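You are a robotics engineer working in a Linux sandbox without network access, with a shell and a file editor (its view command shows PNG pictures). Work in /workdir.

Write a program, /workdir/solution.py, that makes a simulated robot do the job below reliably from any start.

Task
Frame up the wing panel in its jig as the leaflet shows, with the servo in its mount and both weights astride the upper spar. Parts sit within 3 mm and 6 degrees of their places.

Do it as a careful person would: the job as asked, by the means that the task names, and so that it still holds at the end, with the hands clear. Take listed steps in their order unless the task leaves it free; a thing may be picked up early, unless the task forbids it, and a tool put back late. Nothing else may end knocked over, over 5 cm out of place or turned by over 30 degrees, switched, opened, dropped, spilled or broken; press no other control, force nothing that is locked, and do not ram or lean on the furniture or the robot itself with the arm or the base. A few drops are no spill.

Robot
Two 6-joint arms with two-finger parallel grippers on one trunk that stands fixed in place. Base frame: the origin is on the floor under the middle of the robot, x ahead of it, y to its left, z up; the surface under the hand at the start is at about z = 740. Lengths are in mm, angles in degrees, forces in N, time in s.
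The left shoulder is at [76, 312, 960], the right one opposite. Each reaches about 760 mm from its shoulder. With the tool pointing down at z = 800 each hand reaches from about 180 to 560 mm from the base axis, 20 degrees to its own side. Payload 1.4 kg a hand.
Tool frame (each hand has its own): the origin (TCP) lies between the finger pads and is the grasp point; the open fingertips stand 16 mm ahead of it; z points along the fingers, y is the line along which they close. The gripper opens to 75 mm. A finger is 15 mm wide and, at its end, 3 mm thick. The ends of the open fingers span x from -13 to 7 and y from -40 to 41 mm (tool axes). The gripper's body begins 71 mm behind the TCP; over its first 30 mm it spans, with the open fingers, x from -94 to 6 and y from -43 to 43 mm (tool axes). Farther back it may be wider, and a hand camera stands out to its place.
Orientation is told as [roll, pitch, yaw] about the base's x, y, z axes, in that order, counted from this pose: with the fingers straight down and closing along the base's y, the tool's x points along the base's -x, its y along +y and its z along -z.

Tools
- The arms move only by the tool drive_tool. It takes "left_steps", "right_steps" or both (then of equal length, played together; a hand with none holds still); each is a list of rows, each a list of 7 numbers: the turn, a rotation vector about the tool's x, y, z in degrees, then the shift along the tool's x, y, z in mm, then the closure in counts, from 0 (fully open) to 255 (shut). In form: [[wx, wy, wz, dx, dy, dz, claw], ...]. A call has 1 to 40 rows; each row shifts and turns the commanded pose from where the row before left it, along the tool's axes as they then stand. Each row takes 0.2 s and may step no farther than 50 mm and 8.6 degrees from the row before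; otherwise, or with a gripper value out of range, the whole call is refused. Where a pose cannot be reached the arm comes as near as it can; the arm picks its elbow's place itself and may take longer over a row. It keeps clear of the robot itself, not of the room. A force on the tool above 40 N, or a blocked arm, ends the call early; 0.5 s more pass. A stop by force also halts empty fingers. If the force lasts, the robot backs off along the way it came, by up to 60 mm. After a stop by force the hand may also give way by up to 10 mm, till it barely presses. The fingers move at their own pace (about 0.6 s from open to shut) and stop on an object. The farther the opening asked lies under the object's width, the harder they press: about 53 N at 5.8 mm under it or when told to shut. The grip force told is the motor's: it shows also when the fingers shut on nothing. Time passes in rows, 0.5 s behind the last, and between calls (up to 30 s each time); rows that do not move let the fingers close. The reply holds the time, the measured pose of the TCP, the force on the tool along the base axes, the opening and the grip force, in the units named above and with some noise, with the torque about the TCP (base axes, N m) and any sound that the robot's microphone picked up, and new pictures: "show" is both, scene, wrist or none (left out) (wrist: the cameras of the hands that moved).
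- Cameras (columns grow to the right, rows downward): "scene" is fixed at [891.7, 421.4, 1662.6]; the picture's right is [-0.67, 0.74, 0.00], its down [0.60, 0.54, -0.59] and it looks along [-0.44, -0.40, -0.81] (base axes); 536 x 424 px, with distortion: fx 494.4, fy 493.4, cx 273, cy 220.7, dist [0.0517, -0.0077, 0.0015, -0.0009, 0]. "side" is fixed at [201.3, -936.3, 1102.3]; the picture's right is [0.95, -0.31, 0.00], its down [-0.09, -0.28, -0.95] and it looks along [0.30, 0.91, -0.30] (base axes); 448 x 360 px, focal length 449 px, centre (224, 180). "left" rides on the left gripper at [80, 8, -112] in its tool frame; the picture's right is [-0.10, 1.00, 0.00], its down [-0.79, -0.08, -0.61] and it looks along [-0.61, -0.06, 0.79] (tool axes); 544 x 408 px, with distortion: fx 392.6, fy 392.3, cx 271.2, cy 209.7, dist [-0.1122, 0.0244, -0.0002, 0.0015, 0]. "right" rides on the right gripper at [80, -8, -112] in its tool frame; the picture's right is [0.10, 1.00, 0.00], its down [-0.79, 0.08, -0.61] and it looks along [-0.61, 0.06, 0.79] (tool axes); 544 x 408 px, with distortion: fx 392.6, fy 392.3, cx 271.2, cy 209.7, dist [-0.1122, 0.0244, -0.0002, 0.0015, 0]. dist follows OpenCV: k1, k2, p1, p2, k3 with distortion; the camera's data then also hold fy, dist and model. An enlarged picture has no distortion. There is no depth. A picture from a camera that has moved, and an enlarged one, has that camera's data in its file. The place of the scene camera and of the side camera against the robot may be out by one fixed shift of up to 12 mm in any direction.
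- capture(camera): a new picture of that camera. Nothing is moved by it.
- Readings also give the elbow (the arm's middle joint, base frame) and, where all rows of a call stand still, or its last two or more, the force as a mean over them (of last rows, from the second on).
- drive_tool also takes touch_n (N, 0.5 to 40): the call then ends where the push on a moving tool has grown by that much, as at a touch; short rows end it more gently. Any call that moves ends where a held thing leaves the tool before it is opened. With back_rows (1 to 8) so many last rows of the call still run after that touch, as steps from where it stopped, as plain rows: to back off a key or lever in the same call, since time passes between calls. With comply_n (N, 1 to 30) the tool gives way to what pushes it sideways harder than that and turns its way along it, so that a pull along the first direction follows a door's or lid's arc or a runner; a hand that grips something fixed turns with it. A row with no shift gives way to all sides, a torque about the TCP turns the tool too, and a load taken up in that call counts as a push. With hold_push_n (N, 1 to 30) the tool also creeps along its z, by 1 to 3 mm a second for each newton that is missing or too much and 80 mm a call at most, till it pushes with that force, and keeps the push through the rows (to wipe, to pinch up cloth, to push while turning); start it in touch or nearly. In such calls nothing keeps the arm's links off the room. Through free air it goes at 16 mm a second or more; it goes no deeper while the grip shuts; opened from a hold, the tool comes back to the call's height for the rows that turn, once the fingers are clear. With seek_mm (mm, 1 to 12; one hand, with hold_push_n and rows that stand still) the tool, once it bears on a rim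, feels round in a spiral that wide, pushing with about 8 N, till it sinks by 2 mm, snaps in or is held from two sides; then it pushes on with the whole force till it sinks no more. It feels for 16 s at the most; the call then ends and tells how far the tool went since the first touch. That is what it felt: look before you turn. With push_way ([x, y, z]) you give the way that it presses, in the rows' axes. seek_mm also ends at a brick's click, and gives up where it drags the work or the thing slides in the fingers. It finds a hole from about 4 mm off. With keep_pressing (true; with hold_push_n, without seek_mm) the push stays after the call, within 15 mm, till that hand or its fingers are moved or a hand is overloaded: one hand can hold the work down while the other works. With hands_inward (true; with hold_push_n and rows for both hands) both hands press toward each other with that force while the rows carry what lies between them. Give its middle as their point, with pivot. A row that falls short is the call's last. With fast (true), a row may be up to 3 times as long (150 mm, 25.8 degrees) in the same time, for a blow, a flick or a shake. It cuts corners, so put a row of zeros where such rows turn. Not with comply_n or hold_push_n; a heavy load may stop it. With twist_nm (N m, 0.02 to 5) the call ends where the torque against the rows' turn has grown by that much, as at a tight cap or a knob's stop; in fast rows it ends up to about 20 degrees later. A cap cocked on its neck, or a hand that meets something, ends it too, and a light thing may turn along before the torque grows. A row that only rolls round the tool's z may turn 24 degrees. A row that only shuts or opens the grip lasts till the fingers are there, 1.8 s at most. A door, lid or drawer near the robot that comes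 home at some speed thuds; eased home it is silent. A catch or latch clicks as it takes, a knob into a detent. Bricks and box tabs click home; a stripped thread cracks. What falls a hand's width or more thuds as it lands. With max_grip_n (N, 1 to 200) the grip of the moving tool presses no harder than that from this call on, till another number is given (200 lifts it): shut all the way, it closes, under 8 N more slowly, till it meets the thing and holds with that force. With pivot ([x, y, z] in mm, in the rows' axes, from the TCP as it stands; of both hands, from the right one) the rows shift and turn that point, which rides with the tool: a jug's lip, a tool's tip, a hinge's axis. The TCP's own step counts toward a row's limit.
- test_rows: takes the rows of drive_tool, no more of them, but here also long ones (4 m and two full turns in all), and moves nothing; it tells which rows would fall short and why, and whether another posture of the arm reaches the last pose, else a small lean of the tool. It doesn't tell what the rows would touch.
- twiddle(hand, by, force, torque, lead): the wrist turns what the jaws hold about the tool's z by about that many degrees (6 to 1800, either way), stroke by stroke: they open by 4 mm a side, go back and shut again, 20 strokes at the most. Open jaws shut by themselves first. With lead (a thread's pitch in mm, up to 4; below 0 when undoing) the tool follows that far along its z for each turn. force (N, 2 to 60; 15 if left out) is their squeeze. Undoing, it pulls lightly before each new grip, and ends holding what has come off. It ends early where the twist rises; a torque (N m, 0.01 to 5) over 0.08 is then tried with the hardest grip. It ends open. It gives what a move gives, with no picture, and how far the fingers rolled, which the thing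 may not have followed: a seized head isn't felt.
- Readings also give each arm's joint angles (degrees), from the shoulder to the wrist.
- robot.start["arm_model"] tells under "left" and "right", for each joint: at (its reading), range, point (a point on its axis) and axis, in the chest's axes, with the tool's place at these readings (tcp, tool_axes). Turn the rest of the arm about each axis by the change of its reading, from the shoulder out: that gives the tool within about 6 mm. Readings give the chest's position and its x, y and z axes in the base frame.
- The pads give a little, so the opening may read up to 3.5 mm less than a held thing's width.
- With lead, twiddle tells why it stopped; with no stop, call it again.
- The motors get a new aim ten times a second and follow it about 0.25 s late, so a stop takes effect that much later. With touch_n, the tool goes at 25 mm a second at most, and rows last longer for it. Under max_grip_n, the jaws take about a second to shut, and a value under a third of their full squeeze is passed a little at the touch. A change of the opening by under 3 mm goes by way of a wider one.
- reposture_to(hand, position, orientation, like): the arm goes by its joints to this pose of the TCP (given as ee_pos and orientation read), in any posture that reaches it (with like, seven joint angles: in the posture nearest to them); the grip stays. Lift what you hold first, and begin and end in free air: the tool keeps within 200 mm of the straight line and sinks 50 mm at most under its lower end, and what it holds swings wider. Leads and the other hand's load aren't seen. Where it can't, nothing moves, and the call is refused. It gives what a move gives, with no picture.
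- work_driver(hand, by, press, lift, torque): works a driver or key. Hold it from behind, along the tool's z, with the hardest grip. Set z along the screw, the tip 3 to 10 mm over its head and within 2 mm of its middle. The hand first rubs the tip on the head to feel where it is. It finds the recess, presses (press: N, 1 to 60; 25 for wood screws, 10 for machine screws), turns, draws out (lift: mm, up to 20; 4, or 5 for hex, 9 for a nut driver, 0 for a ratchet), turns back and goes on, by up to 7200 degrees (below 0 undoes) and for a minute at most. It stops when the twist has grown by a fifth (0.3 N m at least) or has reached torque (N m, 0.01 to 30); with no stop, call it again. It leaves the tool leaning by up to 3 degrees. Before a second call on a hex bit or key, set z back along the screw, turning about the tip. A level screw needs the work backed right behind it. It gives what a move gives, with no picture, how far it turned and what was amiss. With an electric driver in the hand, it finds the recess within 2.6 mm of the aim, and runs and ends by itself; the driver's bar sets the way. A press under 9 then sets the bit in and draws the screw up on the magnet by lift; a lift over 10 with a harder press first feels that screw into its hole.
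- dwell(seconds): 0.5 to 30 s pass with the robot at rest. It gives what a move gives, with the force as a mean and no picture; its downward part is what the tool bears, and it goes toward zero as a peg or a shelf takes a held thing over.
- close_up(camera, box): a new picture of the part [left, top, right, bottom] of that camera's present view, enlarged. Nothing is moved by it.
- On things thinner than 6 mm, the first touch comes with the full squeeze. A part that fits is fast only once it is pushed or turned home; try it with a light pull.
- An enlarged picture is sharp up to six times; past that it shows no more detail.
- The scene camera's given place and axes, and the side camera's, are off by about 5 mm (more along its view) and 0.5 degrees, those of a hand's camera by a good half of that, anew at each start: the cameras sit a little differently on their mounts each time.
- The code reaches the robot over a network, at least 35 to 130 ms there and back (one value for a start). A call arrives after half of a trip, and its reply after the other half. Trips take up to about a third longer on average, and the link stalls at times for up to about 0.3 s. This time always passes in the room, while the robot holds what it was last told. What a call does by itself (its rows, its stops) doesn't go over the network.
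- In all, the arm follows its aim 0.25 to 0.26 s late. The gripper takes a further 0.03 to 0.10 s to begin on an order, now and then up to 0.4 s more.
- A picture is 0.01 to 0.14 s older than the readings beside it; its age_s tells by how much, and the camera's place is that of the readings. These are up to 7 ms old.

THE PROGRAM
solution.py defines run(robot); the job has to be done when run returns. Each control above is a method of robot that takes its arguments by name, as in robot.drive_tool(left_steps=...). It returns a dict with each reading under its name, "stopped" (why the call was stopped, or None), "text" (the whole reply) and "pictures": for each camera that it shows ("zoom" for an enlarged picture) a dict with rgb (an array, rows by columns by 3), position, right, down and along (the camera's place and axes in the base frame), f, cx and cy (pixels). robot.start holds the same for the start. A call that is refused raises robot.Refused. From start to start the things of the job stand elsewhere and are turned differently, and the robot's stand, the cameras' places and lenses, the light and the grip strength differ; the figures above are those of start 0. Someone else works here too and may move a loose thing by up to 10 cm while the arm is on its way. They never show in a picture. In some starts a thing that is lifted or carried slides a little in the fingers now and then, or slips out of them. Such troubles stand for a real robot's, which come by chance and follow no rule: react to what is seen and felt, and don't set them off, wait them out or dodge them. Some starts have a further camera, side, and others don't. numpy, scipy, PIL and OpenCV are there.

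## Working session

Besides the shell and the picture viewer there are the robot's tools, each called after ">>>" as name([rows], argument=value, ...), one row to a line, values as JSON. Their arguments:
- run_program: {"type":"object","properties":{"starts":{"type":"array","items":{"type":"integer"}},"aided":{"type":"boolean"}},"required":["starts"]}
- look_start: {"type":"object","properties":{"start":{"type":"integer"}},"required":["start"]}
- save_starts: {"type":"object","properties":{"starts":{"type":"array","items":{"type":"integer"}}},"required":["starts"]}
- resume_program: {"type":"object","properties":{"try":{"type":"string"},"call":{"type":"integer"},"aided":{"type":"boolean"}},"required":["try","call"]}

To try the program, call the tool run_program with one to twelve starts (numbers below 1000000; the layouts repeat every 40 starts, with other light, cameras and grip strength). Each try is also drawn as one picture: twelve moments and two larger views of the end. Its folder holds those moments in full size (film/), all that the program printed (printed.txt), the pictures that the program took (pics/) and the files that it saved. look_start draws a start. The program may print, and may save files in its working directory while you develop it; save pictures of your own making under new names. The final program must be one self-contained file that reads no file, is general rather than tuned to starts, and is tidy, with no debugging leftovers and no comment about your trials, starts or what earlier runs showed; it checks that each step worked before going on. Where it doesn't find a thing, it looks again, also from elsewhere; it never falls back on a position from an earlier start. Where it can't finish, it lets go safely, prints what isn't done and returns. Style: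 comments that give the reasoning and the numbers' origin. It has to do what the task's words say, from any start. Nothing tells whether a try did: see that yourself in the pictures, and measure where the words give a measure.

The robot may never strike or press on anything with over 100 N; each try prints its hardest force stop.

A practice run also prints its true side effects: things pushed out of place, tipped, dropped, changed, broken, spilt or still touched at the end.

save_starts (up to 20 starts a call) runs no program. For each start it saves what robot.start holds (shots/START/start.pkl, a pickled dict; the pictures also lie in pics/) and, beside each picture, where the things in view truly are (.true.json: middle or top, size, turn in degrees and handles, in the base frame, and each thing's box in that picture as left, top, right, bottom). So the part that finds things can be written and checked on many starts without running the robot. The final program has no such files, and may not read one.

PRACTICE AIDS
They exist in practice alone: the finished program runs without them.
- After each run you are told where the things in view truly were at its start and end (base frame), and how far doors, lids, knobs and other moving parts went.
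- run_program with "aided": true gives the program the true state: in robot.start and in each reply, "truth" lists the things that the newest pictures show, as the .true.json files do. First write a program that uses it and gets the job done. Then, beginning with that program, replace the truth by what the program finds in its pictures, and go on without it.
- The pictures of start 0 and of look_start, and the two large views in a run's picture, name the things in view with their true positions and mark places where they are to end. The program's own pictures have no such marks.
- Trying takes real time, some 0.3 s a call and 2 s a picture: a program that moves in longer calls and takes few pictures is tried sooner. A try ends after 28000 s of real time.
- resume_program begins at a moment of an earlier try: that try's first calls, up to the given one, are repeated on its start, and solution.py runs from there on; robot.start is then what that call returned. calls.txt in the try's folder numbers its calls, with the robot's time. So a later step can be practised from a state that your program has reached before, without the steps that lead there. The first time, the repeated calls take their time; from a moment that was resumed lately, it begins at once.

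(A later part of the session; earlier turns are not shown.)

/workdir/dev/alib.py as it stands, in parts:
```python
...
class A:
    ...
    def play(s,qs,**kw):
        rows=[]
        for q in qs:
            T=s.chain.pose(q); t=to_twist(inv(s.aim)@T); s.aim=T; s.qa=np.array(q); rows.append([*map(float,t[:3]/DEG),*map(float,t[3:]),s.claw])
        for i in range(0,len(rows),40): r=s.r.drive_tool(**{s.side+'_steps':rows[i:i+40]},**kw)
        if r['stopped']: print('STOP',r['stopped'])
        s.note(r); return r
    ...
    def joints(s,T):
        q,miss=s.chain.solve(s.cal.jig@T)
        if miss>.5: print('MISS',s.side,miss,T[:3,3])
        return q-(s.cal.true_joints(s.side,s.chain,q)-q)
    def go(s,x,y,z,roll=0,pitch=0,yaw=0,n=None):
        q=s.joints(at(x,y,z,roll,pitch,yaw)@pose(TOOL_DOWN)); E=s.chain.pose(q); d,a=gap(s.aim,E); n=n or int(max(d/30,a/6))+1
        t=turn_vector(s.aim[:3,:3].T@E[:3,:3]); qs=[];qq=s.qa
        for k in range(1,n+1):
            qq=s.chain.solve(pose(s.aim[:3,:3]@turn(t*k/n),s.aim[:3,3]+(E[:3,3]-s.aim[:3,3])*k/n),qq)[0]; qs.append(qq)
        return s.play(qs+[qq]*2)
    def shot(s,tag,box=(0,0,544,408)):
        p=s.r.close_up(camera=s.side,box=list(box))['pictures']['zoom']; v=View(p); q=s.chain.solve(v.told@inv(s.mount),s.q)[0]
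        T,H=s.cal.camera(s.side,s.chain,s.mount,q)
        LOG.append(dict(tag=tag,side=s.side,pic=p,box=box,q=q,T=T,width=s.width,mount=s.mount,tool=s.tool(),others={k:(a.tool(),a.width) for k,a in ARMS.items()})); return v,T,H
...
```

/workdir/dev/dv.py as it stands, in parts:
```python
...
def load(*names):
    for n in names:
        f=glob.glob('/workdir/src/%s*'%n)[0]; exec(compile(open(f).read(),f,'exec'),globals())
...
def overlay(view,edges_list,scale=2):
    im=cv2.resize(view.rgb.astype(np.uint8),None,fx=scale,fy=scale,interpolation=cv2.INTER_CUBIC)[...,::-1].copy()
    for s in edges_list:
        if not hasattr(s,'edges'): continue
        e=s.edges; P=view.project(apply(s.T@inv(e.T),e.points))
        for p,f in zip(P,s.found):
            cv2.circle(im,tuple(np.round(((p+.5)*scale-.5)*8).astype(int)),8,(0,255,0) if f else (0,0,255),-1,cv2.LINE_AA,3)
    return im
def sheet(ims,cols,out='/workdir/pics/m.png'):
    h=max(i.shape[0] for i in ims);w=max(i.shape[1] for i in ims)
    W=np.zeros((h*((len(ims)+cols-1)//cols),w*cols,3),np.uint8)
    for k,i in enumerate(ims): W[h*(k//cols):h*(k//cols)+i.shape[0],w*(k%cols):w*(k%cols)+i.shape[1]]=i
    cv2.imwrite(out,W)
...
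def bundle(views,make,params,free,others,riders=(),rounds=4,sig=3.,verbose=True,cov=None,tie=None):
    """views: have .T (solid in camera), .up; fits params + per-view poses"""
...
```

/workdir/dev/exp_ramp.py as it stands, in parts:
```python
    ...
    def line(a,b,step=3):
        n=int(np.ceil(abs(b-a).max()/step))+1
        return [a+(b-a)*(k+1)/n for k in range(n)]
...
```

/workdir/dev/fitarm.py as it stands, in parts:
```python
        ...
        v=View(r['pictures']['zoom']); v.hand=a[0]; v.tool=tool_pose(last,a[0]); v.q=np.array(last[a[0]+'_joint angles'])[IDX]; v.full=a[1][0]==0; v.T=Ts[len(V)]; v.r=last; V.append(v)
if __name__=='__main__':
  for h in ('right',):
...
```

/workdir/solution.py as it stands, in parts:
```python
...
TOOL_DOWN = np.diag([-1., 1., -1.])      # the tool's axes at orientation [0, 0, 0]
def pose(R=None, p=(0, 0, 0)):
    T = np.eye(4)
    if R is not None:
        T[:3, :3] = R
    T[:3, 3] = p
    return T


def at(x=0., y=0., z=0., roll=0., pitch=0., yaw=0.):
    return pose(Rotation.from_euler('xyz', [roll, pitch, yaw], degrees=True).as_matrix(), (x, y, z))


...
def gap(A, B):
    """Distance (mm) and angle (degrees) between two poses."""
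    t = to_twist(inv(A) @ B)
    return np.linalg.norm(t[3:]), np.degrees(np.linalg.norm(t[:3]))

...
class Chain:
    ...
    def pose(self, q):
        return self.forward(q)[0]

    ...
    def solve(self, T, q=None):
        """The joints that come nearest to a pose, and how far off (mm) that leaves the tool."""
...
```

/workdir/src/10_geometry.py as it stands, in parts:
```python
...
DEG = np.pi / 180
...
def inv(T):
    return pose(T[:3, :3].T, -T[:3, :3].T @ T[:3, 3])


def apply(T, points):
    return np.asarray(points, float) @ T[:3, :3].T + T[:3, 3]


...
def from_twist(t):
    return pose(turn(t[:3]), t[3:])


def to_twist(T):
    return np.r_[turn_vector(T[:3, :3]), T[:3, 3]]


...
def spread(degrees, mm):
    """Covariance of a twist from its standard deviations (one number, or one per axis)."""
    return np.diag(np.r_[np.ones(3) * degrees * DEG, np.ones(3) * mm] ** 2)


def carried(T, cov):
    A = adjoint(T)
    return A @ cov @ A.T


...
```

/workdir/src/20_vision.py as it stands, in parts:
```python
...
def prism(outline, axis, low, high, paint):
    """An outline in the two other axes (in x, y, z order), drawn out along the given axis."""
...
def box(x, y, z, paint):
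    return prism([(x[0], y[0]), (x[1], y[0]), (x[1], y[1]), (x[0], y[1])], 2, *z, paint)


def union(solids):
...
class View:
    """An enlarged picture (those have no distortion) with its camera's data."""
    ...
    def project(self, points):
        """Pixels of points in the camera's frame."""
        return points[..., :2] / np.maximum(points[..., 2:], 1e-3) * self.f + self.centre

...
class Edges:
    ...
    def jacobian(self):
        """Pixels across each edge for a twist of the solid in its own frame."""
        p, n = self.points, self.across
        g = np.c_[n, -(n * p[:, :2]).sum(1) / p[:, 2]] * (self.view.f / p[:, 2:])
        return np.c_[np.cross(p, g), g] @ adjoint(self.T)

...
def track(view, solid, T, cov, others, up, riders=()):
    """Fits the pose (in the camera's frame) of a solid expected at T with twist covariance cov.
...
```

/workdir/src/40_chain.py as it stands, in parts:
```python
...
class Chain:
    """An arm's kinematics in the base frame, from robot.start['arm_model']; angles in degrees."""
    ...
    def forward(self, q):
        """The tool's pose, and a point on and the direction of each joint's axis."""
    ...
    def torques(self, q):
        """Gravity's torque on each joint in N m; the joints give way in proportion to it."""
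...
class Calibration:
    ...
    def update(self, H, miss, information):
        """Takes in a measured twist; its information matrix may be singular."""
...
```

>>> run_program(starts=[0], aided=true)

```text
start 0: the program crashed; ended at 126 s after 67 calls; force stops 0; side effects: none; picture: runs/010_start0/film.png
truly, at the start (base frame, mm): brown root rib middle [502.0, 197.0, 766.0], turned -90.0 degrees; brown root rib middle [502.0, 337.0, 766.0], turned -90.0 degrees; balsa rib middle [502.0, 365.0, 766.0], turned -90.0 degrees; balsa rib middle [502.0, 141.0, 766.0], turned -90.0 degrees; orange servo rib middle [502.0, 281.0, 766.0], turned -90.0 degrees; orange servo rib middle [502.0, 169.0, 766.0], turned -90.0 degrees; balsa rib middle [502.0, 253.0, 766.0], turned -90.0 degrees; balsa rib middle [502.0, 309.0, 766.0], turned -90.0 degrees; balsa rib middle [502.0, 225.0, 766.0], turned -90.0 degrees; spruce spar middle [432.0, -282.0, 768.0], turned 0.0 degrees; spruce spar middle [432.0, -356.0, 768.0], turned 0.0 degrees; carbon spar middle [432.0, -319.0, 767.0], turned 0.0 degrees; carbon spar middle [432.0, -393.0, 767.0], turned 0.0 degrees; leading edge strip middle [432.0, -430.0, 770.0], turned 0.0 degrees; trailing edge strip middle [432.0, -474.0, 768.0], turned 0.0 degrees; servo mount middle [264.0, -239.0, 757.0], turned 40.0 degrees
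truly, at the end (base frame, mm): brown root rib middle [502.0, 197.0, 766.0], turned -90.0 degrees; brown root rib middle [502.0, 337.0, 766.0], turned -90.0 degrees; balsa rib middle [502.0, 365.0, 766.0], turned -90.0 degrees; balsa rib middle [502.0, 141.0, 766.0], turned -90.0 degrees; orange servo rib middle [502.0, 281.0, 766.0], turned -90.0 degrees; orange servo rib middle [502.0, 169.0, 766.0], turned -90.0 degrees; balsa rib middle [502.0, 253.0, 766.0], turned -90.0 degrees; balsa rib middle [502.0, 309.0, 766.0], turned -90.0 degrees; balsa rib middle [502.0, 225.0, 766.0], turned -90.0 degrees; spruce spar middle [432.0, -282.0, 768.0], turned 0.0 degrees; spruce spar middle [432.0, -356.0, 768.0], turned 0.0 degrees; carbon spar middle [432.0, -319.0, 767.0], turned 0.0 degrees; carbon spar middle [432.0, -393.0, 767.0], turned 0.0 degrees; leading edge strip middle [432.0, -430.0, 770.0], turned 0.0 degrees; trailing edge strip middle [432.0, -474.0, 768.0], turned 0.0 degrees; servo mount middle [264.0, -239.0, 757.0], turned 40.0 degrees
Traceback (most recent call last):
  File "solution.py", line 644, in run
    e=Rotation.from_matrix(T[:3,:3]).as_euler('xyz',degrees=True); a.go(*p[:3],*e); a.jig(); n+=1
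                                                                   ~~~~^^^^^^^^^^^
  File "solution.py", line 615, in go
    return s.play(qs+[qq]*2)
           ~~~~~~^^^^^^^^^^^
  File "solution.py", line 602, in play
    for i in range(0,len(rows),40): r=s.r.drive_tool(**{s.side+'_steps':rows[i:i+40]},**kw)
                                      ~~~~~~~~~~~~~~^^^^^^^^^^^^^^^^^^^^^^^^^^^^^^^^^^^^^^^
Refused: row 30 steps farther than a row can; nothing moved
```

```bash
cd /workdir && python3 - <<'E'
s=open('dev/alib.py').read()
a=s.index("        q=s.joints(at(x,y,z,roll"); b=s.index("    def shot(")
s=s[:a]+"""        q=s.joints(at(x,y,z,roll,pitch,yaw)@pose(TOOL_DOWN)); E=s.chain.pose(q); d,a=gap(s.aim,E); a=max(a,abs(q-s.qa).max()); n=n or int(max(d/30,a/6))+1; qs=[]
        for k in range(1,n+1):
            qq=s.qa+(q-s.qa)*k/n; qs.append(s.chain.solve(pose(s.chain.pose(qq)[:3,:3],s.aim[:3,3]+(E[:3,3]-s.aim[:3,3])*k/n),qq)[0])
        return s.play(qs+[q]*2)
"""+s[b:]
open('dev/alib.py','w').write(s)
E
cat src/00* src/10* src/20* src/30* src/40* dev/alib.py dev/exp_cal.py > solution.py
```

```text
(no output)
```

>>> run_program(starts=[0], aided=true)

```text
start 0: the program ran to its end; ended at 355 s after 198 calls; force stops 0; side effects: none; picture: runs/011_start0/film.png
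truly, at the start (base frame, mm): brown root rib middle [502.0, 197.0, 766.0], turned -90.0 degrees; brown root rib middle [502.0, 337.0, 766.0], turned -90.0 degrees; balsa rib middle [502.0, 365.0, 766.0], turned -90.0 degrees; balsa rib middle [502.0, 141.0, 766.0], turned -90.0 degrees; orange servo rib middle [502.0, 281.0, 766.0], turned -90.0 degrees; orange servo rib middle [502.0, 169.0, 766.0], turned -90.0 degrees; balsa rib middle [502.0, 253.0, 766.0], turned -90.0 degrees; balsa rib middle [502.0, 309.0, 766.0], turned -90.0 degrees; balsa rib middle [502.0, 225.0, 766.0], turned -90.0 degrees; spruce spar middle [432.0, -282.0, 768.0], turned 0.0 degrees; spruce spar middle [432.0, -356.0, 768.0], turned 0.0 degrees; carbon spar middle [432.0, -319.0, 767.0], turned 0.0 degrees; carbon spar middle [432.0, -393.0, 767.0], turned 0.0 degrees; leading edge strip middle [432.0, -430.0, 770.0], turned 0.0 degrees; trailing edge strip middle [432.0, -474.0, 768.0], turned 0.0 degrees; servo mount middle [264.0, -239.0, 757.0], turned 40.0 degrees
truly, at the end (base frame, mm): brown root rib middle [502.0, 197.0, 766.0], turned -90.0 degrees; brown root rib middle [502.0, 337.0, 766.0], turned -90.0 degrees; balsa rib middle [502.0, 365.0, 766.0], turned -90.0 degrees; balsa rib middle [502.0, 141.0, 766.0], turned -90.0 degrees; orange servo rib middle [502.0, 281.0, 766.0], turned -90.0 degrees; orange servo rib middle [502.0, 169.0, 766.0], turned -90.0 degrees; balsa rib middle [502.0, 253.0, 766.0], turned -90.0 degrees; balsa rib middle [502.0, 309.0, 766.0], turned -90.0 degrees; balsa rib middle [502.0, 225.0, 766.0], turned -90.0 degrees; spruce spar middle [432.0, -282.0, 768.0], turned 0.0 degrees; spruce spar middle [432.0, -356.0, 768.0], turned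 0.0 degrees; carbon spar middle [432.0, -319.0, 767.0], turned 0.0 degrees; carbon spar middle [432.0, -393.0, 767.0], turned 0.0 degrees; leading edge strip middle [432.0, -430.0, 770.0], turned 0.0 degrees; trailing edge strip middle [432.0, -474.0, 768.0], turned 0.0 degrees; servo mount middle [264.0, -239.0, 756.0], turned 39.0 degrees
```

```bash
cd /workdir && cat > dev/fitarm2.py <<'E'
import sys; sys.path.insert(0,'/workdir/dev')
from dv import *
L=pickle.load(open('runs/011_start0/log.pkl','rb')); S=pickle.load(open('shots/0/start.pkl','rb'))
CH={h:Chain(S['arm_model'][h],np.array([0,0,960.])) for h in ('left','right')}
Jg=at(452,-60,764)
for h in ('right','left'):
    ch=CH[h]; E=[e for e in L if e['side']==h and e['tag']=='jig' and 'seen' in e]; print(h,len(E),np.round([e['share'] for e in E],1))
    def tau(q):
        T,points,axes=ch.forward(q); t=ch.torques(q); m=apply(T,(-44,0,-95))-points[5]; t[5]=0; return t
    def g6(q):
        T=ch.pose(q); return T[2,1]
    Q=np.array([e['q'] for e in E]); TAU=np.array([tau(q) for q in Q]); G6=np.array([g6(q) for q in Q]); DIR=np.array([np.clip((e['qa']-e['q'])/.2,-1,1) for e in E])
    if h=='right': print(TAU.min(0),TAU.max(0))
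    def fit(feats,name,show=False):
        n=sum(f.shape[1] for f in feats)
        def res(x,raw=False):
            out=[];M=from_twist(x[:6]*[DEG,DEG,DEG,1,1,1]); J=Jg@from_twist(x[6:12]*[DEG,DEG,DEG,1,1,1]); dq=sum(f*x[12+6*k:18+6*k] for k,f in enumerate(feats))
            for e,d in zip(E,dq):
                m=e['mount']@M; t=to_twist(inv(ch.pose(e['q']+d))@J@e['seen']@inv(m)); out.append(t*[3/DEG,3/DEG,3/DEG,1,1,1])
            if raw: return np.array(out)
            return np.r_[np.ravel(out),x[:6]/[1,1,1,4,4,4],x[6:12]/[.02,.02,.02,1,1,3],x[12:]/5]
        s=least_squares(res,np.zeros(12+n)); r=res(s.x,True); print(name,'rms',r.std(0)/[3,3,3,1,1,1],'cost %.1f'%s.cost)
        if show: print(s.x.reshape(-1,6))
        return s.x
    one=np.ones_like(Q); T6=TAU.copy(); T6[:,5]=G6
    fit([one],'off'); fit([one,T6],'flex',1); fit([one,T6,DIR],'dir',1); fit([one,T6,np.tanh(T6/.05)*[0,0,0,1,1,1]],'lash',1); fit([one,T6,(Q-Q.mean(0))/50],'scale',1)
E
python3 dev/fitarm2.py
```

```text
right 39 [0.8 0.9 1.  0.9 0.9 0.8 0.8 0.9 0.9 0.9 1.  0.8 0.8 0.9 0.9 0.9 0.8 0.9 0.9 0.9 1.  0.9 0.9 0.9 1.  0.9 0.8 1.  0.9 1.  0.9 0.9 0.9 1.  0.9 0.9 0.9 1.  1. ]
[ 0.    7.82  4.84 -0.13 -0.27  0.  ] [ 0.   13.23  5.8   0.91  0.09  0.  ]
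off rms [0.2  0.2  0.14 0.81 0.87 0.94] cost 99.8
flex rms [0.2  0.16 0.14 0.71 0.78 0.59] cost 62.2
[[ 0.02  0.21  0.18  0.98  1.39 -2.32]
 [ 0.01  0.02  0.    5.07  1.72  7.78]
 [-0.33 -4.01  2.31  0.64 -1.56  2.64]
 [ 0.    0.19 -0.07  0.69  1.93 -0.17]]
dir rms [0.19 0.15 0.13 0.63 0.72 0.57] cost 57.7
[[ 0.02  0.2   0.18  0.85  1.55 -2.42]
 [ 0.01  0.02  0.    5.23  2.13  7.26]
 [-0.29 -3.69  2.05  0.57 -1.54  2.68]
 [-0.    0.17 -0.03  0.66  1.91 -0.13]
 [-0.08 -0.    0.05  0.05  0.   -0.02]]
lash rms [0.19 0.16 0.14 0.68 0.76 0.59] cost 60.2
[[ 0.01  0.21  0.18  0.97  1.42 -2.3 ]
 [ 0.01  0.02  0.    5.06  1.65  7.37]
 [-0.34 -3.93  2.19  0.53 -1.55  2.64]
 [-0.    0.19 -0.03  0.41  1.42 -0.25]
 [-0.    0.   -0.    0.15  0.09  0.03]]
scale rms [0.2  0.17 0.15 0.66 0.7  0.7 ] cost 57.5
[[ 0.01  0.19  0.18  0.92  1.7  -2.66]
 [ 0.01  0.02  0.    4.29  0.94  6.63]
 [-0.37 -4.1   3.94  0.05 -1.6   2.59]
 [-0.    0.19 -0.25  0.88  1.7  -0.12]
 [ 0.16 -0.5  -0.56 -0.13 -0.05 -0.03]]
left 37 [0.9 0.9 0.9 0.8 0.9 0.9 1.  0.8 0.9 0.8 0.9 0.9 0.9 0.9 1.  0.9 0.9 0.8 0.9 0.9 0.9 0.9 1.  1.  0.9 0.9 0.9 0.9 1.  0.8 0.9 0.9 0.9 0.9 0.9 0.8 1. ]
off rms [0.17 0.18 0.18 0.83 0.77 0.88] cost 72.3
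flex rms [0.16 0.17 0.17 0.77 0.67 0.61] cost 51.3
[[ 0.24 -0.15 -0.13  0.04 -0.4  -3.05]
 [-0.01  0.02 -0.01  3.96  0.14  6.46]
 [ 0.57 -2.53  0.89  0.37  0.7  -0.5 ]
 [-0.    0.12  0.17  0.15  0.35  0.28]]
dir rms [0.16 0.16 0.16 0.7  0.6  0.53] cost 45.3
[[ 0.24 -0.14 -0.12  0.09 -0.14 -3.43]
 [-0.    0.01 -0.01  3.97  0.06  6.54]
 [ 0.58 -2.54  0.88  0.37  0.7  -0.5 ]
 [ 0.    0.13  0.17  0.06  0.31  0.2 ]
 [-0.07 -0.06 -0.05 -0.08 -0.03 -0.03]]
lash rms [0.16 0.19 0.17 0.74 0.63 0.61] cost 50.1
[[ 0.26 -0.13 -0.12  0.07 -0.38 -3.07]
 [-0.01  0.02 -0.01  3.84  0.06  6.36]
 [ 0.59 -2.53  0.87  0.21  0.71 -0.49]
 [-0.    0.12  0.18  0.08  1.29  0.42]
 [ 0.    0.   -0.    0.16 -0.15 -0.05]]
scale rms [0.16 0.17 0.17 0.75 0.64 0.64] cost 49.5
[[ 0.24 -0.15 -0.13  0.02 -0.03 -3.28]
 [-0.01  0.01 -0.01  3.71  0.24  6.29]
 [ 0.59 -2.98  1.82  0.24  0.75 -0.48]
 [-0.    0.16  0.04  0.06  0.89  0.33]
 [-0.16 -0.55 -0.36 -0.27  0.26  0.03]]
```

```bash
cd /workdir && cat > /tmp/a.py <<'E'
import sys; sys.path.insert(0,'/workdir/dev')
from dv import *
L=pickle.load(open('runs/011_start0/log.pkl','rb')); S=pickle.load(open('shots/0/start.pkl','rb'))
ch=Chain(S['arm_model']['right'],np.array([0,0,960.])); i0=[i for i,e in enumerate(L) if e['tag']=='press'][0]; E=L[i0-2:i0+22]
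M=E[0]['mount']@from_twist(np.array([.02*DEG,.21*DEG,.18*DEG,.98,1.39,-2.32])); X=[];Y=[]
for e in E:
    r=e['read']; T=e['seen']@inv(M); Rd=ch.pose(e['q']); C=ch.pose(e['qa']); rp=Rotation.from_matrix(T[:3,:3]@TOOL_DOWN).as_euler('xyz',degrees=True)
    if e is E[1]: ref=(Rd[:3,3]-T[:3,3])
    _,J=ch.jacobian(e['q']); w=np.r_[Rd[:3,:3].T@r['right_torque'],Rd[:3,:3].T@r['right_mean force']/1000]
    print('true',T[:3,3],rp,'rd-true',Rd[:3,3]-T[:3,3]-(452,-60,764),'cmd-rd',C[:3,3]-Rd[:3,3],e['qa']-e['q'],'F',np.array(r['right_mean force']))
    X.append(e['q']-e['qa']); Y.append(J[3:].T@w[3:]/DEG)
X=np.array(X);Y=np.array(Y)
for j in range(6): print(j,np.polyfit(X[:,j]*DEG,Y[:,j],1),np.corrcoef(X[:,j],Y[:,j])[0,1])
E
python3 /tmp/a.py
```

```text
true [ -1.21 -55.82  40.15] [ -0.21 -10.45  -0.03] rd-true [16.15  2.45  1.86] cmd-rd [ 0.64 -1.66  0.45] [-0.37  0.34 -0.73  0.79 -0.47 -0.34] F [-4.62 -1.69  0.27]
true [ -1.43 -56.93  20.66] [ -0.36 -10.14   0.03] rd-true [15.97  2.57  1.8 ] cmd-rd [ 1.03 -0.33 -1.16] [-0.25  0.37 -0.4   0.11 -0.48 -0.26] F [-1.19 -0.51  0.94]
true [ -0.56 -57.35  18.15] [ -0.32 -10.2    0.01] rd-true [15.87  2.58  1.48] cmd-rd [ 0.23  0.24 -2.24] [-0.16  0.39 -0.17 -0.12 -0.5  -0.16] F [-0.92 -0.27  1.86]
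true [ -0.56 -57.35  18.15] [ -0.32 -10.21   0.01] rd-true [15.88  2.59  1.29] cmd-rd [ 0.09  0.22 -5.36] [-0.15  0.71  0.01 -0.59 -0.49 -0.15] F [-0.1  -0.09  3.53]
true [ -0.56 -57.35  18.14] [ -0.31 -10.2    0.01] rd-true [15.87  2.59  1.19] cmd-rd [ 0.06  0.22 -8.41] [-0.14  1.03  0.18 -1.07 -0.48 -0.15] F [-0.57 -0.02  3.93]
true [ -0.56 -57.35  18.13] [ -0.3  -10.22   0.01] rd-true [15.88  2.61  1.01] cmd-rd [  0.02   0.19 -11.37] [-0.15  1.34  0.34 -1.53 -0.48 -0.15] F [ 0.05 -0.13  6.22]
true [ -0.56 -57.36  18.12] [ -0.28 -10.21   0.01] rd-true [15.87  3.11  1.12] cmd-rd [ -0.01  -0.3  -14.65] [-0.19  1.66  0.57 -2.06 -0.46 -0.17] F [0.52 0.4  7.48]
true [ -0.43 -57.33  18.11] [-0.35 -9.85  0.15] rd-true [16.14  2.79  0.99] cmd-rd [  2.63   0.41 -14.41] [-0.22  1.85  0.14 -2.21 -0.39 -0.16] F [-4.68 -2.02  6.44]
true [ -0.33 -57.3   18.08] [-0.37 -9.56  0.29] rd-true [16.24  2.26  0.79] cmd-rd [  5.72   0.76 -14.28] [-0.31  2.19 -0.56 -2.15 -0.29 -0.11] F [-4.52 -1.63  6.12]
true [ -0.03 -57.33  18.01] [-0.23 -8.61  0.4 ] rd-true [16.34  2.03  0.56] cmd-rd [  9.45   0.57 -14.11] [-0.35  2.2  -0.65 -2.8   0.18 -0.07] F [-5.32 -1.45  6.79]
true [  0.38 -57.36  17.91] [-0.11 -7.39  0.52] rd-true [16.64  1.72  0.5 ] cmd-rd [ 13.95   0.72 -14.04] [-0.36  2.07 -0.51 -3.9   0.73  0.  ] F [-6.11 -1.54  6.72]
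true [ -0.11 -57.57  18.04] [ 0.55 -8.95  0.39] rd-true [15.93  3.38  0.83] cmd-rd [  5.43  -1.11 -14.61] [-0.11  1.87  0.12 -2.62  0.9   0.32] F [1.32 0.81 7.43]
true [ -0.32 -57.68  18.1 ] [ 0.82 -9.7  -0.03] rd-true [15.07  4.22  0.75] cmd-rd [  0.68  -0.32 -14.34] [ 0.21  1.65  0.52 -2.09  0.82  0.29] F [1.95 0.33 6.72]
true [ -0.67 -57.73  18.18] [  0.94 -10.82  -0.13] rd-true [15.06  4.46  0.66] cmd-rd [ -4.9    0.23 -14.48] [ 0.45  1.68  0.51 -0.97  0.52  0.42] F [ 1.07 -0.39  6.91]
true [ -1.03 -57.59  18.25] [  0.54 -11.91  -0.01] rd-true [15.    4.97  1.12] cmd-rd [ -9.61  -0.29 -15.19] [ 0.38  1.62  0.82 -0.33 -0.19  0.48] F [ 2.33 -0.29  7.15]
true [ -1.37 -57.59  18.31] [  0.55 -12.99  -0.08] rd-true [14.63  5.31  1.11] cmd-rd [-14.05  -0.24 -14.96] [ 0.47  1.62  0.75  0.71 -0.62  0.58] F [ 2.37 -0.44  6.48]
true [ -0.76 -57.32  18.2 ] [ -0.31 -11.08   0.12] rd-true [15.2   4.66  0.74] cmd-rd [ -0.54   0.74 -14.3 ] [-0.18  2.36 -0.83 -0.53 -0.81 -0.07] F [-4.16 -2.33  6.49]
true [ -0.64 -57.26  18.17] [ -0.47 -10.72   0.15] rd-true [15.14  4.9   0.95] cmd-rd [  0.03   2.88 -14.84] [ 0.02  2.33 -0.66 -1.08 -0.78  0.21] F [-3.45 -2.65  5.67]
true [ -0.47 -57.17  18.13] [ -0.73 -10.16   0.21] rd-true [14.99  5.18  0.9 ] cmd-rd [ -0.03   5.77 -14.53] [ 0.34  1.98 -0.08 -1.91 -0.75  0.51] F [-4.22 -3.42  6.58]
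true [ -0.47 -56.95  18.14] [ -1.42 -10.17   0.34] rd-true [15.04  5.62  0.95] cmd-rd [ -0.22   9.43 -14.59] [ 0.56  2.06 -0.25 -2.05 -1.24  0.81] F [-3.22 -3.95  6.4 ]
true [ -0.52 -57.18  18.14] [ -0.6  -10.35   0.52] rd-true [15.92  3.35  0.94] cmd-rd [ -0.93   2.26 -14.65] [-0.01  1.68  0.53 -2.04 -0.8   0.28] F [2.45 1.12 6.7 ]
true [ -0.52 -57.57  18.15] [  0.66 -10.38   0.4 ] rd-true [16.11  2.15  0.93] cmd-rd [ -0.26  -3.43 -14.67] [-0.31  1.82  0.29 -1.41  0.21  0.05] F [1.04 1.7  5.7 ]
true [ -0.48 -57.94  18.16] [  1.79 -10.33   0.24] rd-true [16.3   1.56  0.72] cmd-rd [ -0.3   -8.75 -14.42] [-0.53  1.66  0.54 -1.18  1.23 -0.29] F [-0.54  1.8   5.47]
true [ -0.4  -57.84  18.15] [  1.38 -10.12  -0.21] rd-true [15.29  4.03  0.66] cmd-rd [  0.79  -1.83 -14.35] [ 0.15  2.18 -0.48 -0.92  1.14  0.24] F [-3.56 -2.22  5.1 ]
0 [70.35 -0.12] 0.9153441984379993
1 [50.73 -0.66] 0.5155111184348736
2 [120.05  -0.71] 0.8846718145710365
3 [9.99 0.16] 0.2590474346756034
4 [7.05 0.01] 0.532848557109699
5 [ 4.09 -0.03] 0.3530659083810817
```

```bash
cd /workdir && cat > dev/fitrib.py <<'E'
import sys; sys.path.insert(0,'/workdir/dev')
from dv import *
L=pickle.load(open('/tmp/L9.pkl','rb'))
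def F(w): return union([prism([(k*w/2,17),(k*(w/2+6),17),(k*(w/2+44),-70),(k*w/2,-70)],0,-25,8,'finger') for k in(-1,1)]+[box((-94,10),(-80,80),(-100,-62),'finger')])
KN=[-75,-67,-45,-35,-12,0,15,45,60,75]
P=dict(zip(['h%d'%i for i in range(10)],[13,19,26,27.5,27.5,26,24,17,12.5,8]))
P.update(aw=3.4,ad=17,bw=4.4,bd=20,cw=3.4,cd=14,ax=-55,cx=32,lw=4.4,ld=8,r0=-11,r1=21,rd=20,bh=8,bi=2.4,bo=7.4,b0=-43,b1=55,bl=6)
def outline(p,kind):
    top=lambda x:np.interp(x,KN,[p['h%d'%i] for i in range(10)])
    cuts=[(p['ax']-p['aw'],p['ax']+p['aw'],p['ad']),(-25-p['bw'],-25+p['bw'],p['bd']),(p['cx']-p['cw'],p['cx']+p['cw'],p['cd'])]
    K=list(KN)
    if kind=='orange': cuts.append((p['r0'],p['r1'],p['rd'])); K=[k for k in K if not -11.5<k<21]
    pts=[((k,0),[(k,top(k))]) for k in K]+[((a,0),[(a,top(a)),(a,d),(b,d),(b,top(b))]) for a,b,d in cuts]
    T=sum([x[1] for x in sorted(pts,key=lambda x:x[0])],[])
    return T+[(75,0),(-25+p['lw'],0),(-25+p['lw'],p['ld']),(-25-p['lw'],p['ld']),(-25-p['lw'],0),(-75,0)]
ORDER='balsa orange brown balsa balsa orange balsa brown balsa'.split()
def rack(p):
    S=[prism(outline(p,k),1,28*i-2,28*i+2,k) for i,k in enumerate(ORDER)]
    S+=[box((x-p['bl'],x+p['bl']),sorted((28*i+s*p['bi'],28*i+s*p['bo'])),(0,p['bh']),'spruce') for i in range(9) for x in (p['b0'],p['b1']) for s in(-1,1)]
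    return union(S)
if __name__=='__main__':
    V=[];out=[]; S=rack(P); rid=[(box((-400,400),(-600,600),(-20,0),'mat'),np.eye(4))]
    for i in range(30,48):
        e=L[i]; v=View(e['pic']); v.o=[(F(0),inv(e['mount2']))]; C=inv(e['T']); v.up=C[:3,2]; v.e=e
        if e['box'][0]==0 and e['box'][2]==544:
            T=C@at(50,201,-12); best=None
            for k in range(12):
                T0=T@from_twist(np.r_[0,0,0,np.random.default_rng(k).normal(size=3)*4*(k>0)]); s=track(v,S,T0,carried(inv(T0),spread(.7,2))+spread(.01,2),v.o,v.up,rid)
                if best is None or s.count>best.count: best=s
            s=best
        else: s=track(v,S,V[-1].T,spread(.1,.5),v.o,v.up,rid)
        v.T=s.T; v.s=s; V.append(v); W=e['T']@s.T; print(i,'%.2f'%s.share,W[:3,3],Rotation.from_matrix(W[:3,:3]).as_euler('xyz',degrees=True))
    bundle(V,rack,P,list(P),lambda v:v.o,rid,rounds=6,sig=1.5)
    pickle.dump((P,[v.T for v in V]),open('/tmp/rib.pkl','wb'))
    ims=[]
    for j,y in ((10,226),(11,226),(13,226),(14,226),(14,198),(14,142)):
        v=V[j]; X,Z=np.meshgrid(np.arange(-80,80,.08),np.arange(32,-3,-.08)); px=v.project(apply(v.T,np.stack([X,0*X+y,Z],-1))).astype(np.float32)
        im=cv2.remap(v.rgb,px[...,0],px[...,1],cv2.INTER_CUBIC).clip(0,255).astype(np.uint8)[...,::-1].copy()
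        for x in range(-80,80,5): cv2.line(im,(int((x+80)/.08),0),(int((x+80)/.08),12),(0,255,255)); cv2.putText(im,str(x),(int((x+80)/.08)-10,24),0,.4,(0,255,255))
        for x,z in outline(P,'orange' if y==142 else ''): cv2.circle(im,(int((x+80)/.08),int((32-z)/.08)),2,(0,0,255),-1)
        ims.append(im)
    sheet([ims[0],ims[1],ims[2],ims[3]],1)
E
python3 dev/fitrib.py
```

```text
30 0.91 [ 35.27 200.93 -14.16] [ 0.25  0.66 -0.21]
31 0.82 [ 35.4  200.99 -14.17] [ 0.21  0.55 -0.24]
32 0.86 [ 35.36 201.03 -13.99] [ 0.25  0.49 -0.22]
33 0.89 [ 35.5  200.78 -14.55] [ 0.26  0.19 -0.16]
34 0.84 [ 35.65 200.82 -14.41] [ 0.21  0.09 -0.18]
35 0.85 [ 35.71 200.9  -14.35] [ 0.25  0.01 -0.13]
36 0.89 [ 31.08 203.92 -15.1 ] [ 0.45  0.96 -0.26]
37 0.81 [ 31.01 203.93 -15.24] [ 0.57  0.84 -0.3 ]
38 0.90 [ 31.3  203.95 -15.1 ] [ 0.53  0.85 -0.2 ]
39 0.85 [ 29.08 202.47 -17.36] [ 0.61  1.01 -0.44]
40 0.83 [ 29.28 202.53 -17.23] [ 0.64  0.96 -0.42]
41 0.88 [ 29.4  202.1  -17.12] [ 0.49  0.9  -0.4 ]
42 0.81 [ 29.02 200.27 -17.09] [ 0.57  0.94 -0.64]
43 0.82 [ 28.91 200.34 -16.92] [ 0.6   0.77 -0.66]
44 0.82 [ 29.25 200.46 -16.73] [ 0.58  0.84 -0.56]
45 0.89 [ 36.91 201.1  -14.49] [ 0.45  0.03 -0.49]
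46 0.85 [ 36.84 201.23 -14.32] [ 0.5  -0.07 -0.5 ]
47 0.89 [ 36.97 201.29 -14.34] [ 0.51 -0.16 -0.46]
share 0.86 min 0.79
share 0.88 min 0.81
share 0.88 min 0.82
share 0.88 min 0.81
share 0.88 min 0.81
share 0.88 min 0.81
h0=12.80(0.11) h1=18.69(0.06) h2=26.07(0.06) h3=27.39(0.06) h4=27.41(0.06) h5=26.17(0.06) h6=23.68(0.05) h7=16.16(0.05) h8=11.96(0.06) h9=7.80(0.08) aw=3.37(0.03) ad=17.16(0.06) bw=4.38(0.03) bd=19.92(0.06) cw=3.38(0.03) cd=13.73(0.06) ax=-55.01(0.03) cx=31.88(0.05) lw=4.48(0.04) ld=8.23(0.07) r0=-11.65(0.17) r1=21.23(0.17) rd=17.95(0.14) bh=7.81(0.04) bi=3.79(0.03) bo=7.39(0.01) b0=-42.98(0.03) b1=54.97(0.05) bl=6.01(0.02)
```

View /workdir/pics/m.png

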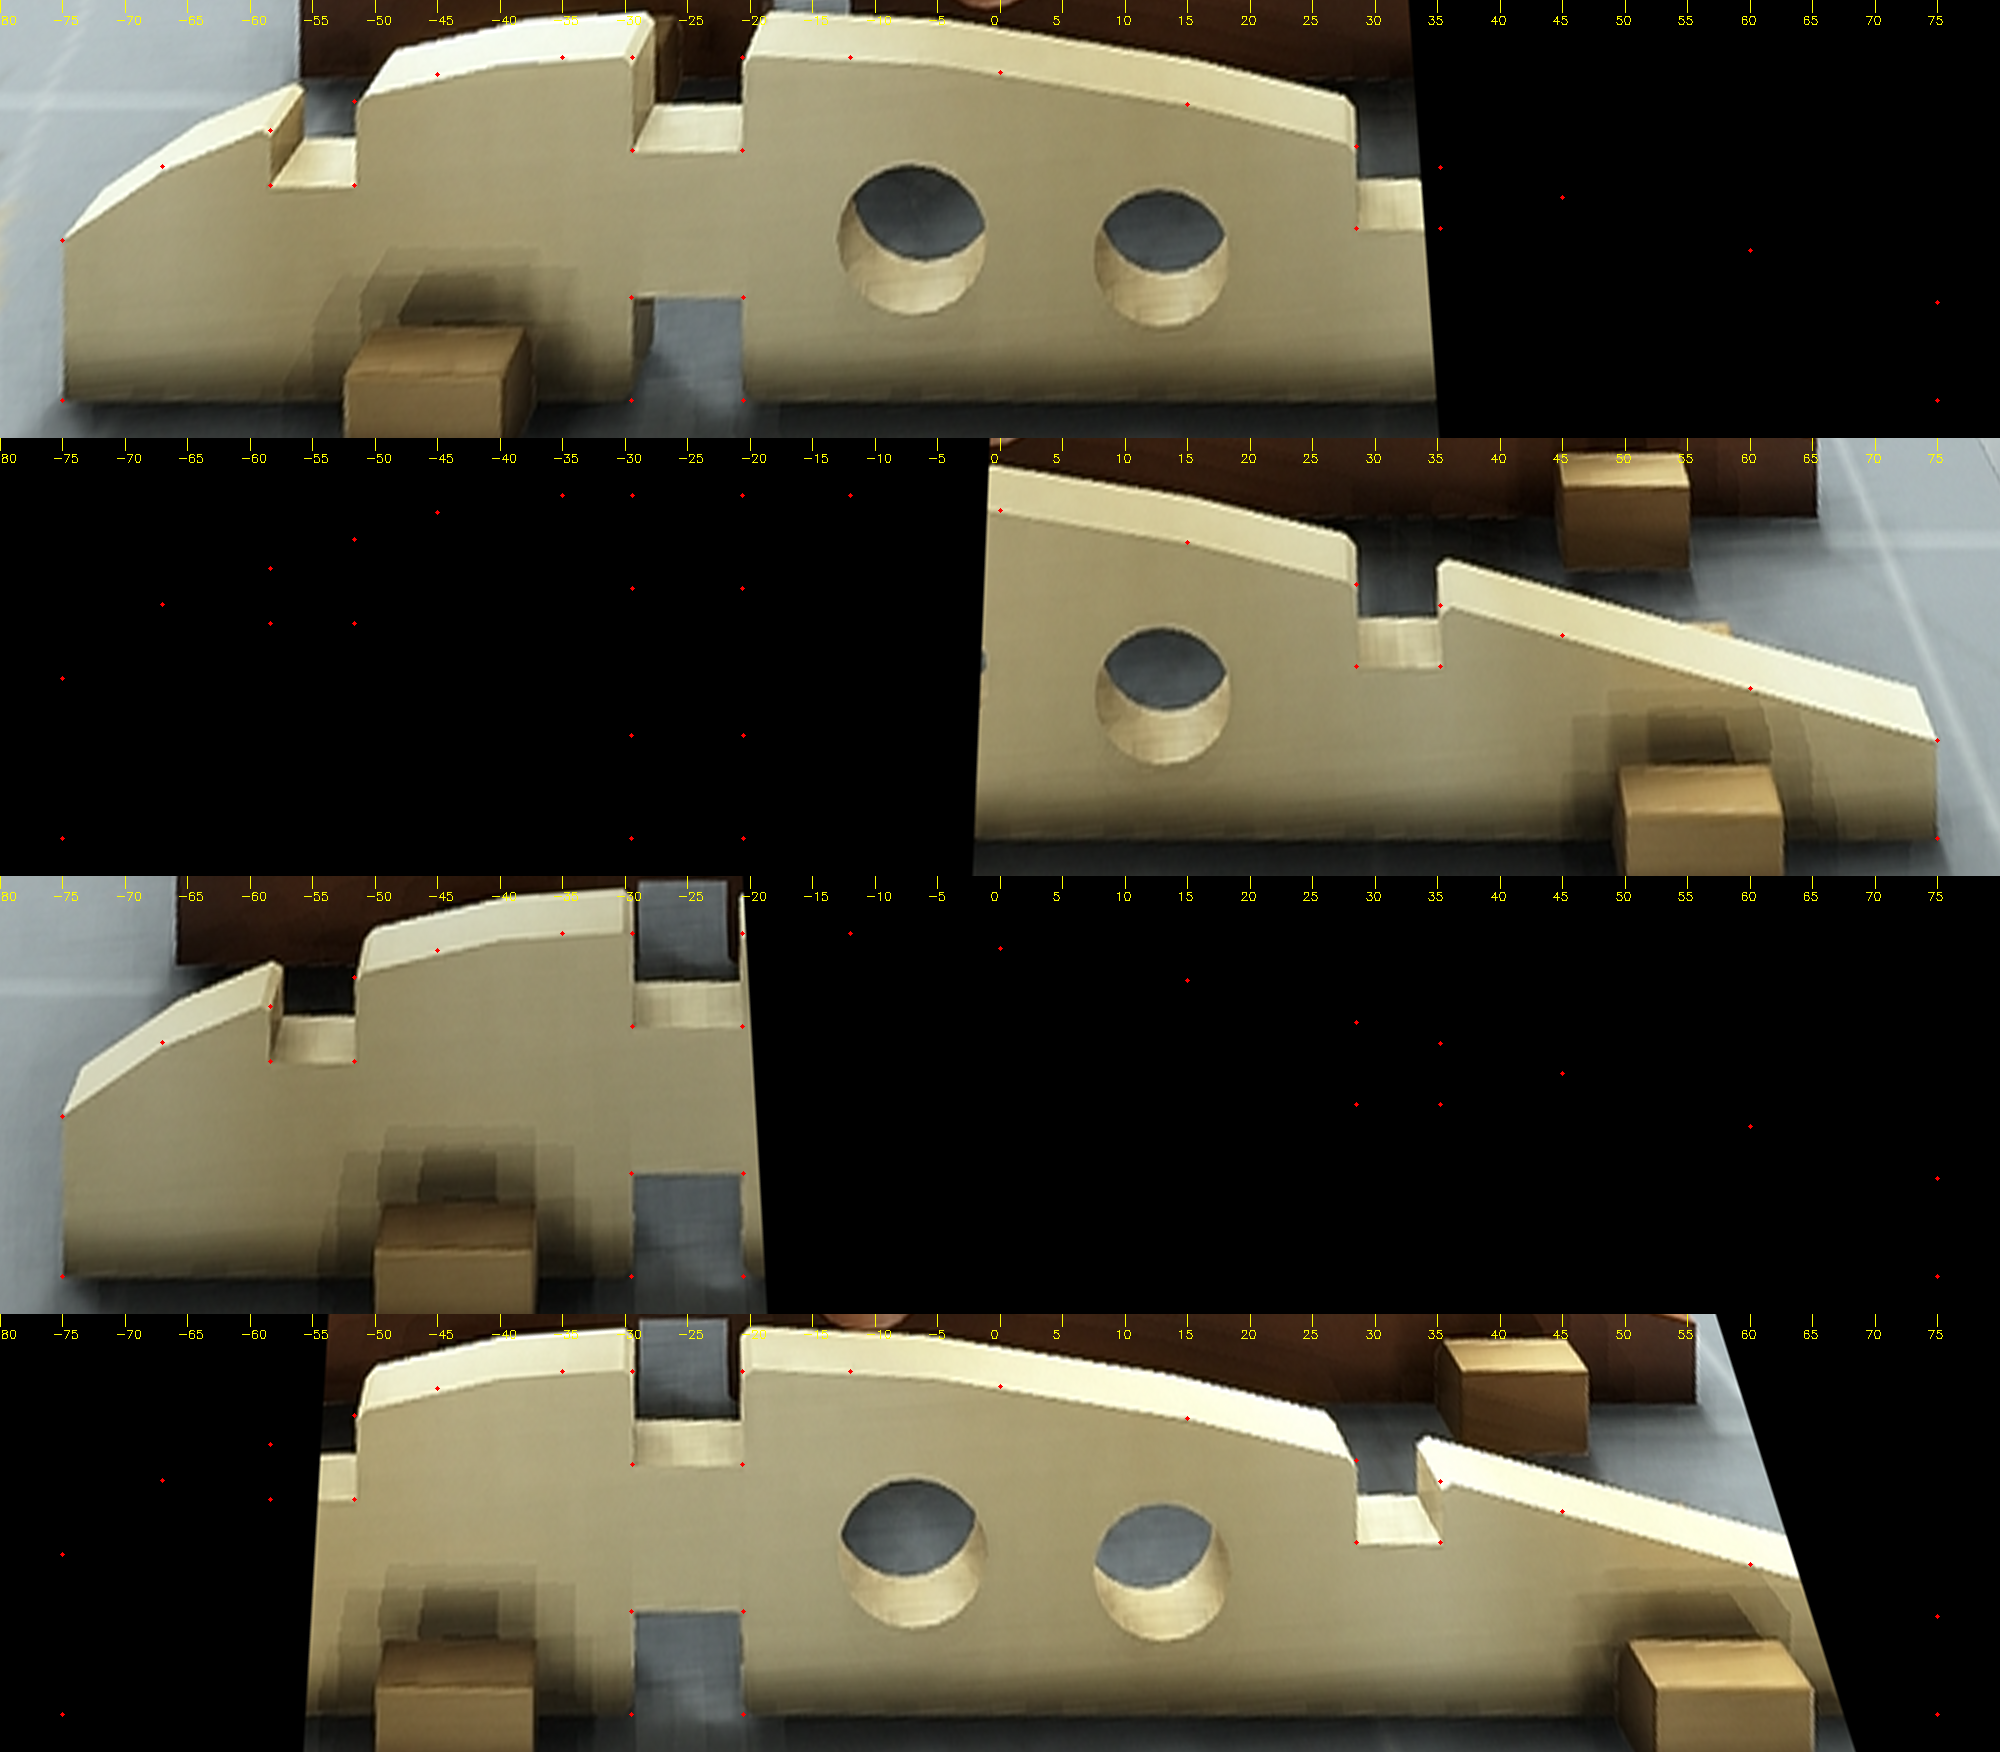

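```bash
cd /workdir && cat > dev/fitstrip.py <<'E'
import sys; sys.path.insert(0,'/workdir/dev')
from fitrib import *
P=dict(y1=-37,y2=-74,y3=-111,y4=-148,y5=-192,l0=5,l1=9,l2=12,l3=13,lw=6,lb=0,t0=2,t1=8,tw=13,bx=100,bw=6,b0=14,b1=-212,bh=12,hs=4,hc=3,ln=156)
def srack(p):
    S=[box((-p['ln'],p['ln']),(y-h,y+h),(0,2*h),c) for y,h,c in ((0,p['hs'],'spruce'),(p['y1'],p['hc'],'black'),(p['y2'],p['hs'],'spruce'),(p['y3'],p['hc'],'black'))]
    w=p['lw'];S.append(prism([(p['y4']+y,z) for y,z in [(w,0),(w,p['l3']),(1,p['l2']),(-3.5,p['l1']),(-w,p['l0']),(-w+1+p['lb'],0)]],0,-p['ln'],p['ln'],'balsa'))
    w=p['tw'];S.append(prism([(p['y5']+y,z) for y,z in [(w,0),(w,p['t1']),(-w,p['t0']),(-w,0)]],0,-p['ln'],p['ln'],'balsa'))
    S+=[box((s*p['bx']-p['bw'],s*p['bx']+p['bw']),(p['b1'],p['b0']),(-p['bh'],0),'spruce') for s in(-1,1)]
    return union(S)
V=[];S=srack(P); rid=[(box((-400,400),(-600,600),(-20,-12),'mat'),np.eye(4))]
for i in range(4,15):
    e=L[i]; v=View(e['pic']); v.o=[(F(0),inv(e['mount2']))]; C=inv(e['T']); v.up=C[:3,2]; v.e=e
    if e['box'][0]==0 and e['box'][2]==544:
        T=C@at(-35,-222,-2); best=None
        for k in range(14):
            T0=T@from_twist(np.r_[0,0,0,np.random.default_rng(k).normal(size=3)*4*(k>0)]); s=track(v,S,T0,carried(inv(T0),spread(.7,2))+spread(.01,2),v.o,v.up,rid)
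            if best is None or s.count>best.count: best=s
        s=best
    else: s=track(v,S,V[-1].T,spread(.1,.5),v.o,v.up,rid)
    v.T=s.T; v.s=s; V.append(v); W=e['T']@s.T; print(i,'%.2f'%s.share,W[:3,3],Rotation.from_matrix(W[:3,:3]).as_euler('xyz',degrees=True))
bundle(V,srack,P,[k for k in P if k!='ln'],lambda v:v.o,rid,rounds=6,sig=1.5)
ims=[]
for j in (4,3,5):
    v=V[j]; Y,Z=np.meshgrid(np.arange(-210,-135,.05),np.arange(16,-3,-.05)); px=v.project(apply(v.T,np.stack([0*Y-156,Y,Z],-1))).astype(np.float32)
    im=cv2.remap(v.rgb,px[...,0],px[...,1],cv2.INTER_CUBIC); im=((im-120)*2).clip(0,255).astype(np.uint8)[...,::-1].copy()
    for x in range(-210,-135,2): cv2.line(im,(int((x+210)/.05),0),(int((x+210)/.05),12),(0,0,255)); cv2.putText(im,str(-x),(int((x+210)/.05)-10,24),0,.4,(0,0,255))
    for z in range(0,15,2): cv2.line(im,(1000,int((16-z)/.05)),(1020,int((16-z)/.05)),(0,0,255))
    for c in srack(P).corners:
        if c[0]<-150: cv2.circle(im,(int((c[1]+210)/.05),int((16-c[2])/.05)),3,(0,0,255),-1)
    ims.append(im)
sheet(ims[:2]+[np.hstack([overlay(V[i],[V[i].s],1) for i in (0,1,9)])],1)
E
python3 dev/fitstrip.py
```

```text
4 0.68 [ -34.2  -221.23   -2.62] [0.33 0.02 0.18]
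5 0.91 [ -32.61 -221.77   -1.41] [-0.51  0.11  0.11]
6 0.71 [ -33.2  -221.78   -1.33] [-0.58  0.27  0.1 ]
7 0.90 [ -31.94 -222.7    -0.58] [-0.73  0.22  0.31]
8 0.54 [ -32.48 -223.22   -0.74] [-0.85  0.52  0.14]
9 0.64 [ -30.18 -221.75    0.63] [-0.81 -0.33  0.3 ]
10 0.62 [ -30.04 -221.7     1.24] [-0.52 -0.38  0.29]
11 0.72 [ -33.42 -223.23   -0.  ] [0.04 0.56 0.23]
12 0.38 [ -33.34 -223.33   -0.38] [0.14 0.55 0.17]
13 0.72 [ -33.76 -220.19   -0.87] [0.3  0.64 0.31]
14 0.77 [ -33.41 -218.42   -2.  ] [-0.13  0.22  0.31]
share 0.70 min 0.46
share 0.78 min 0.57
share 0.80 min 0.62
share 0.79 min 0.64
share 0.79 min 0.63
share 0.80 min 0.64
y1=-37.06(0.11) y2=-74.05(0.18) y3=-111.04(0.25) y4=-147.86(0.29) y5=-192.93(0.31) l0=2.97(0.22) l1=8.04(0.24) l2=10.29(0.25) l3=12.30(0.14) lw=6.04(0.03) lb=0.22(0.15) t0=0.36(0.12) t1=0.38(0.15) tw=13.68(0.03) bx=100.68(0.09) bw=5.88(0.03) b0=16.42(0.18) b1=-212.50(0.33) bh=11.02(0.07) hs=3.90(0.02) hc=2.83(0.02)
```

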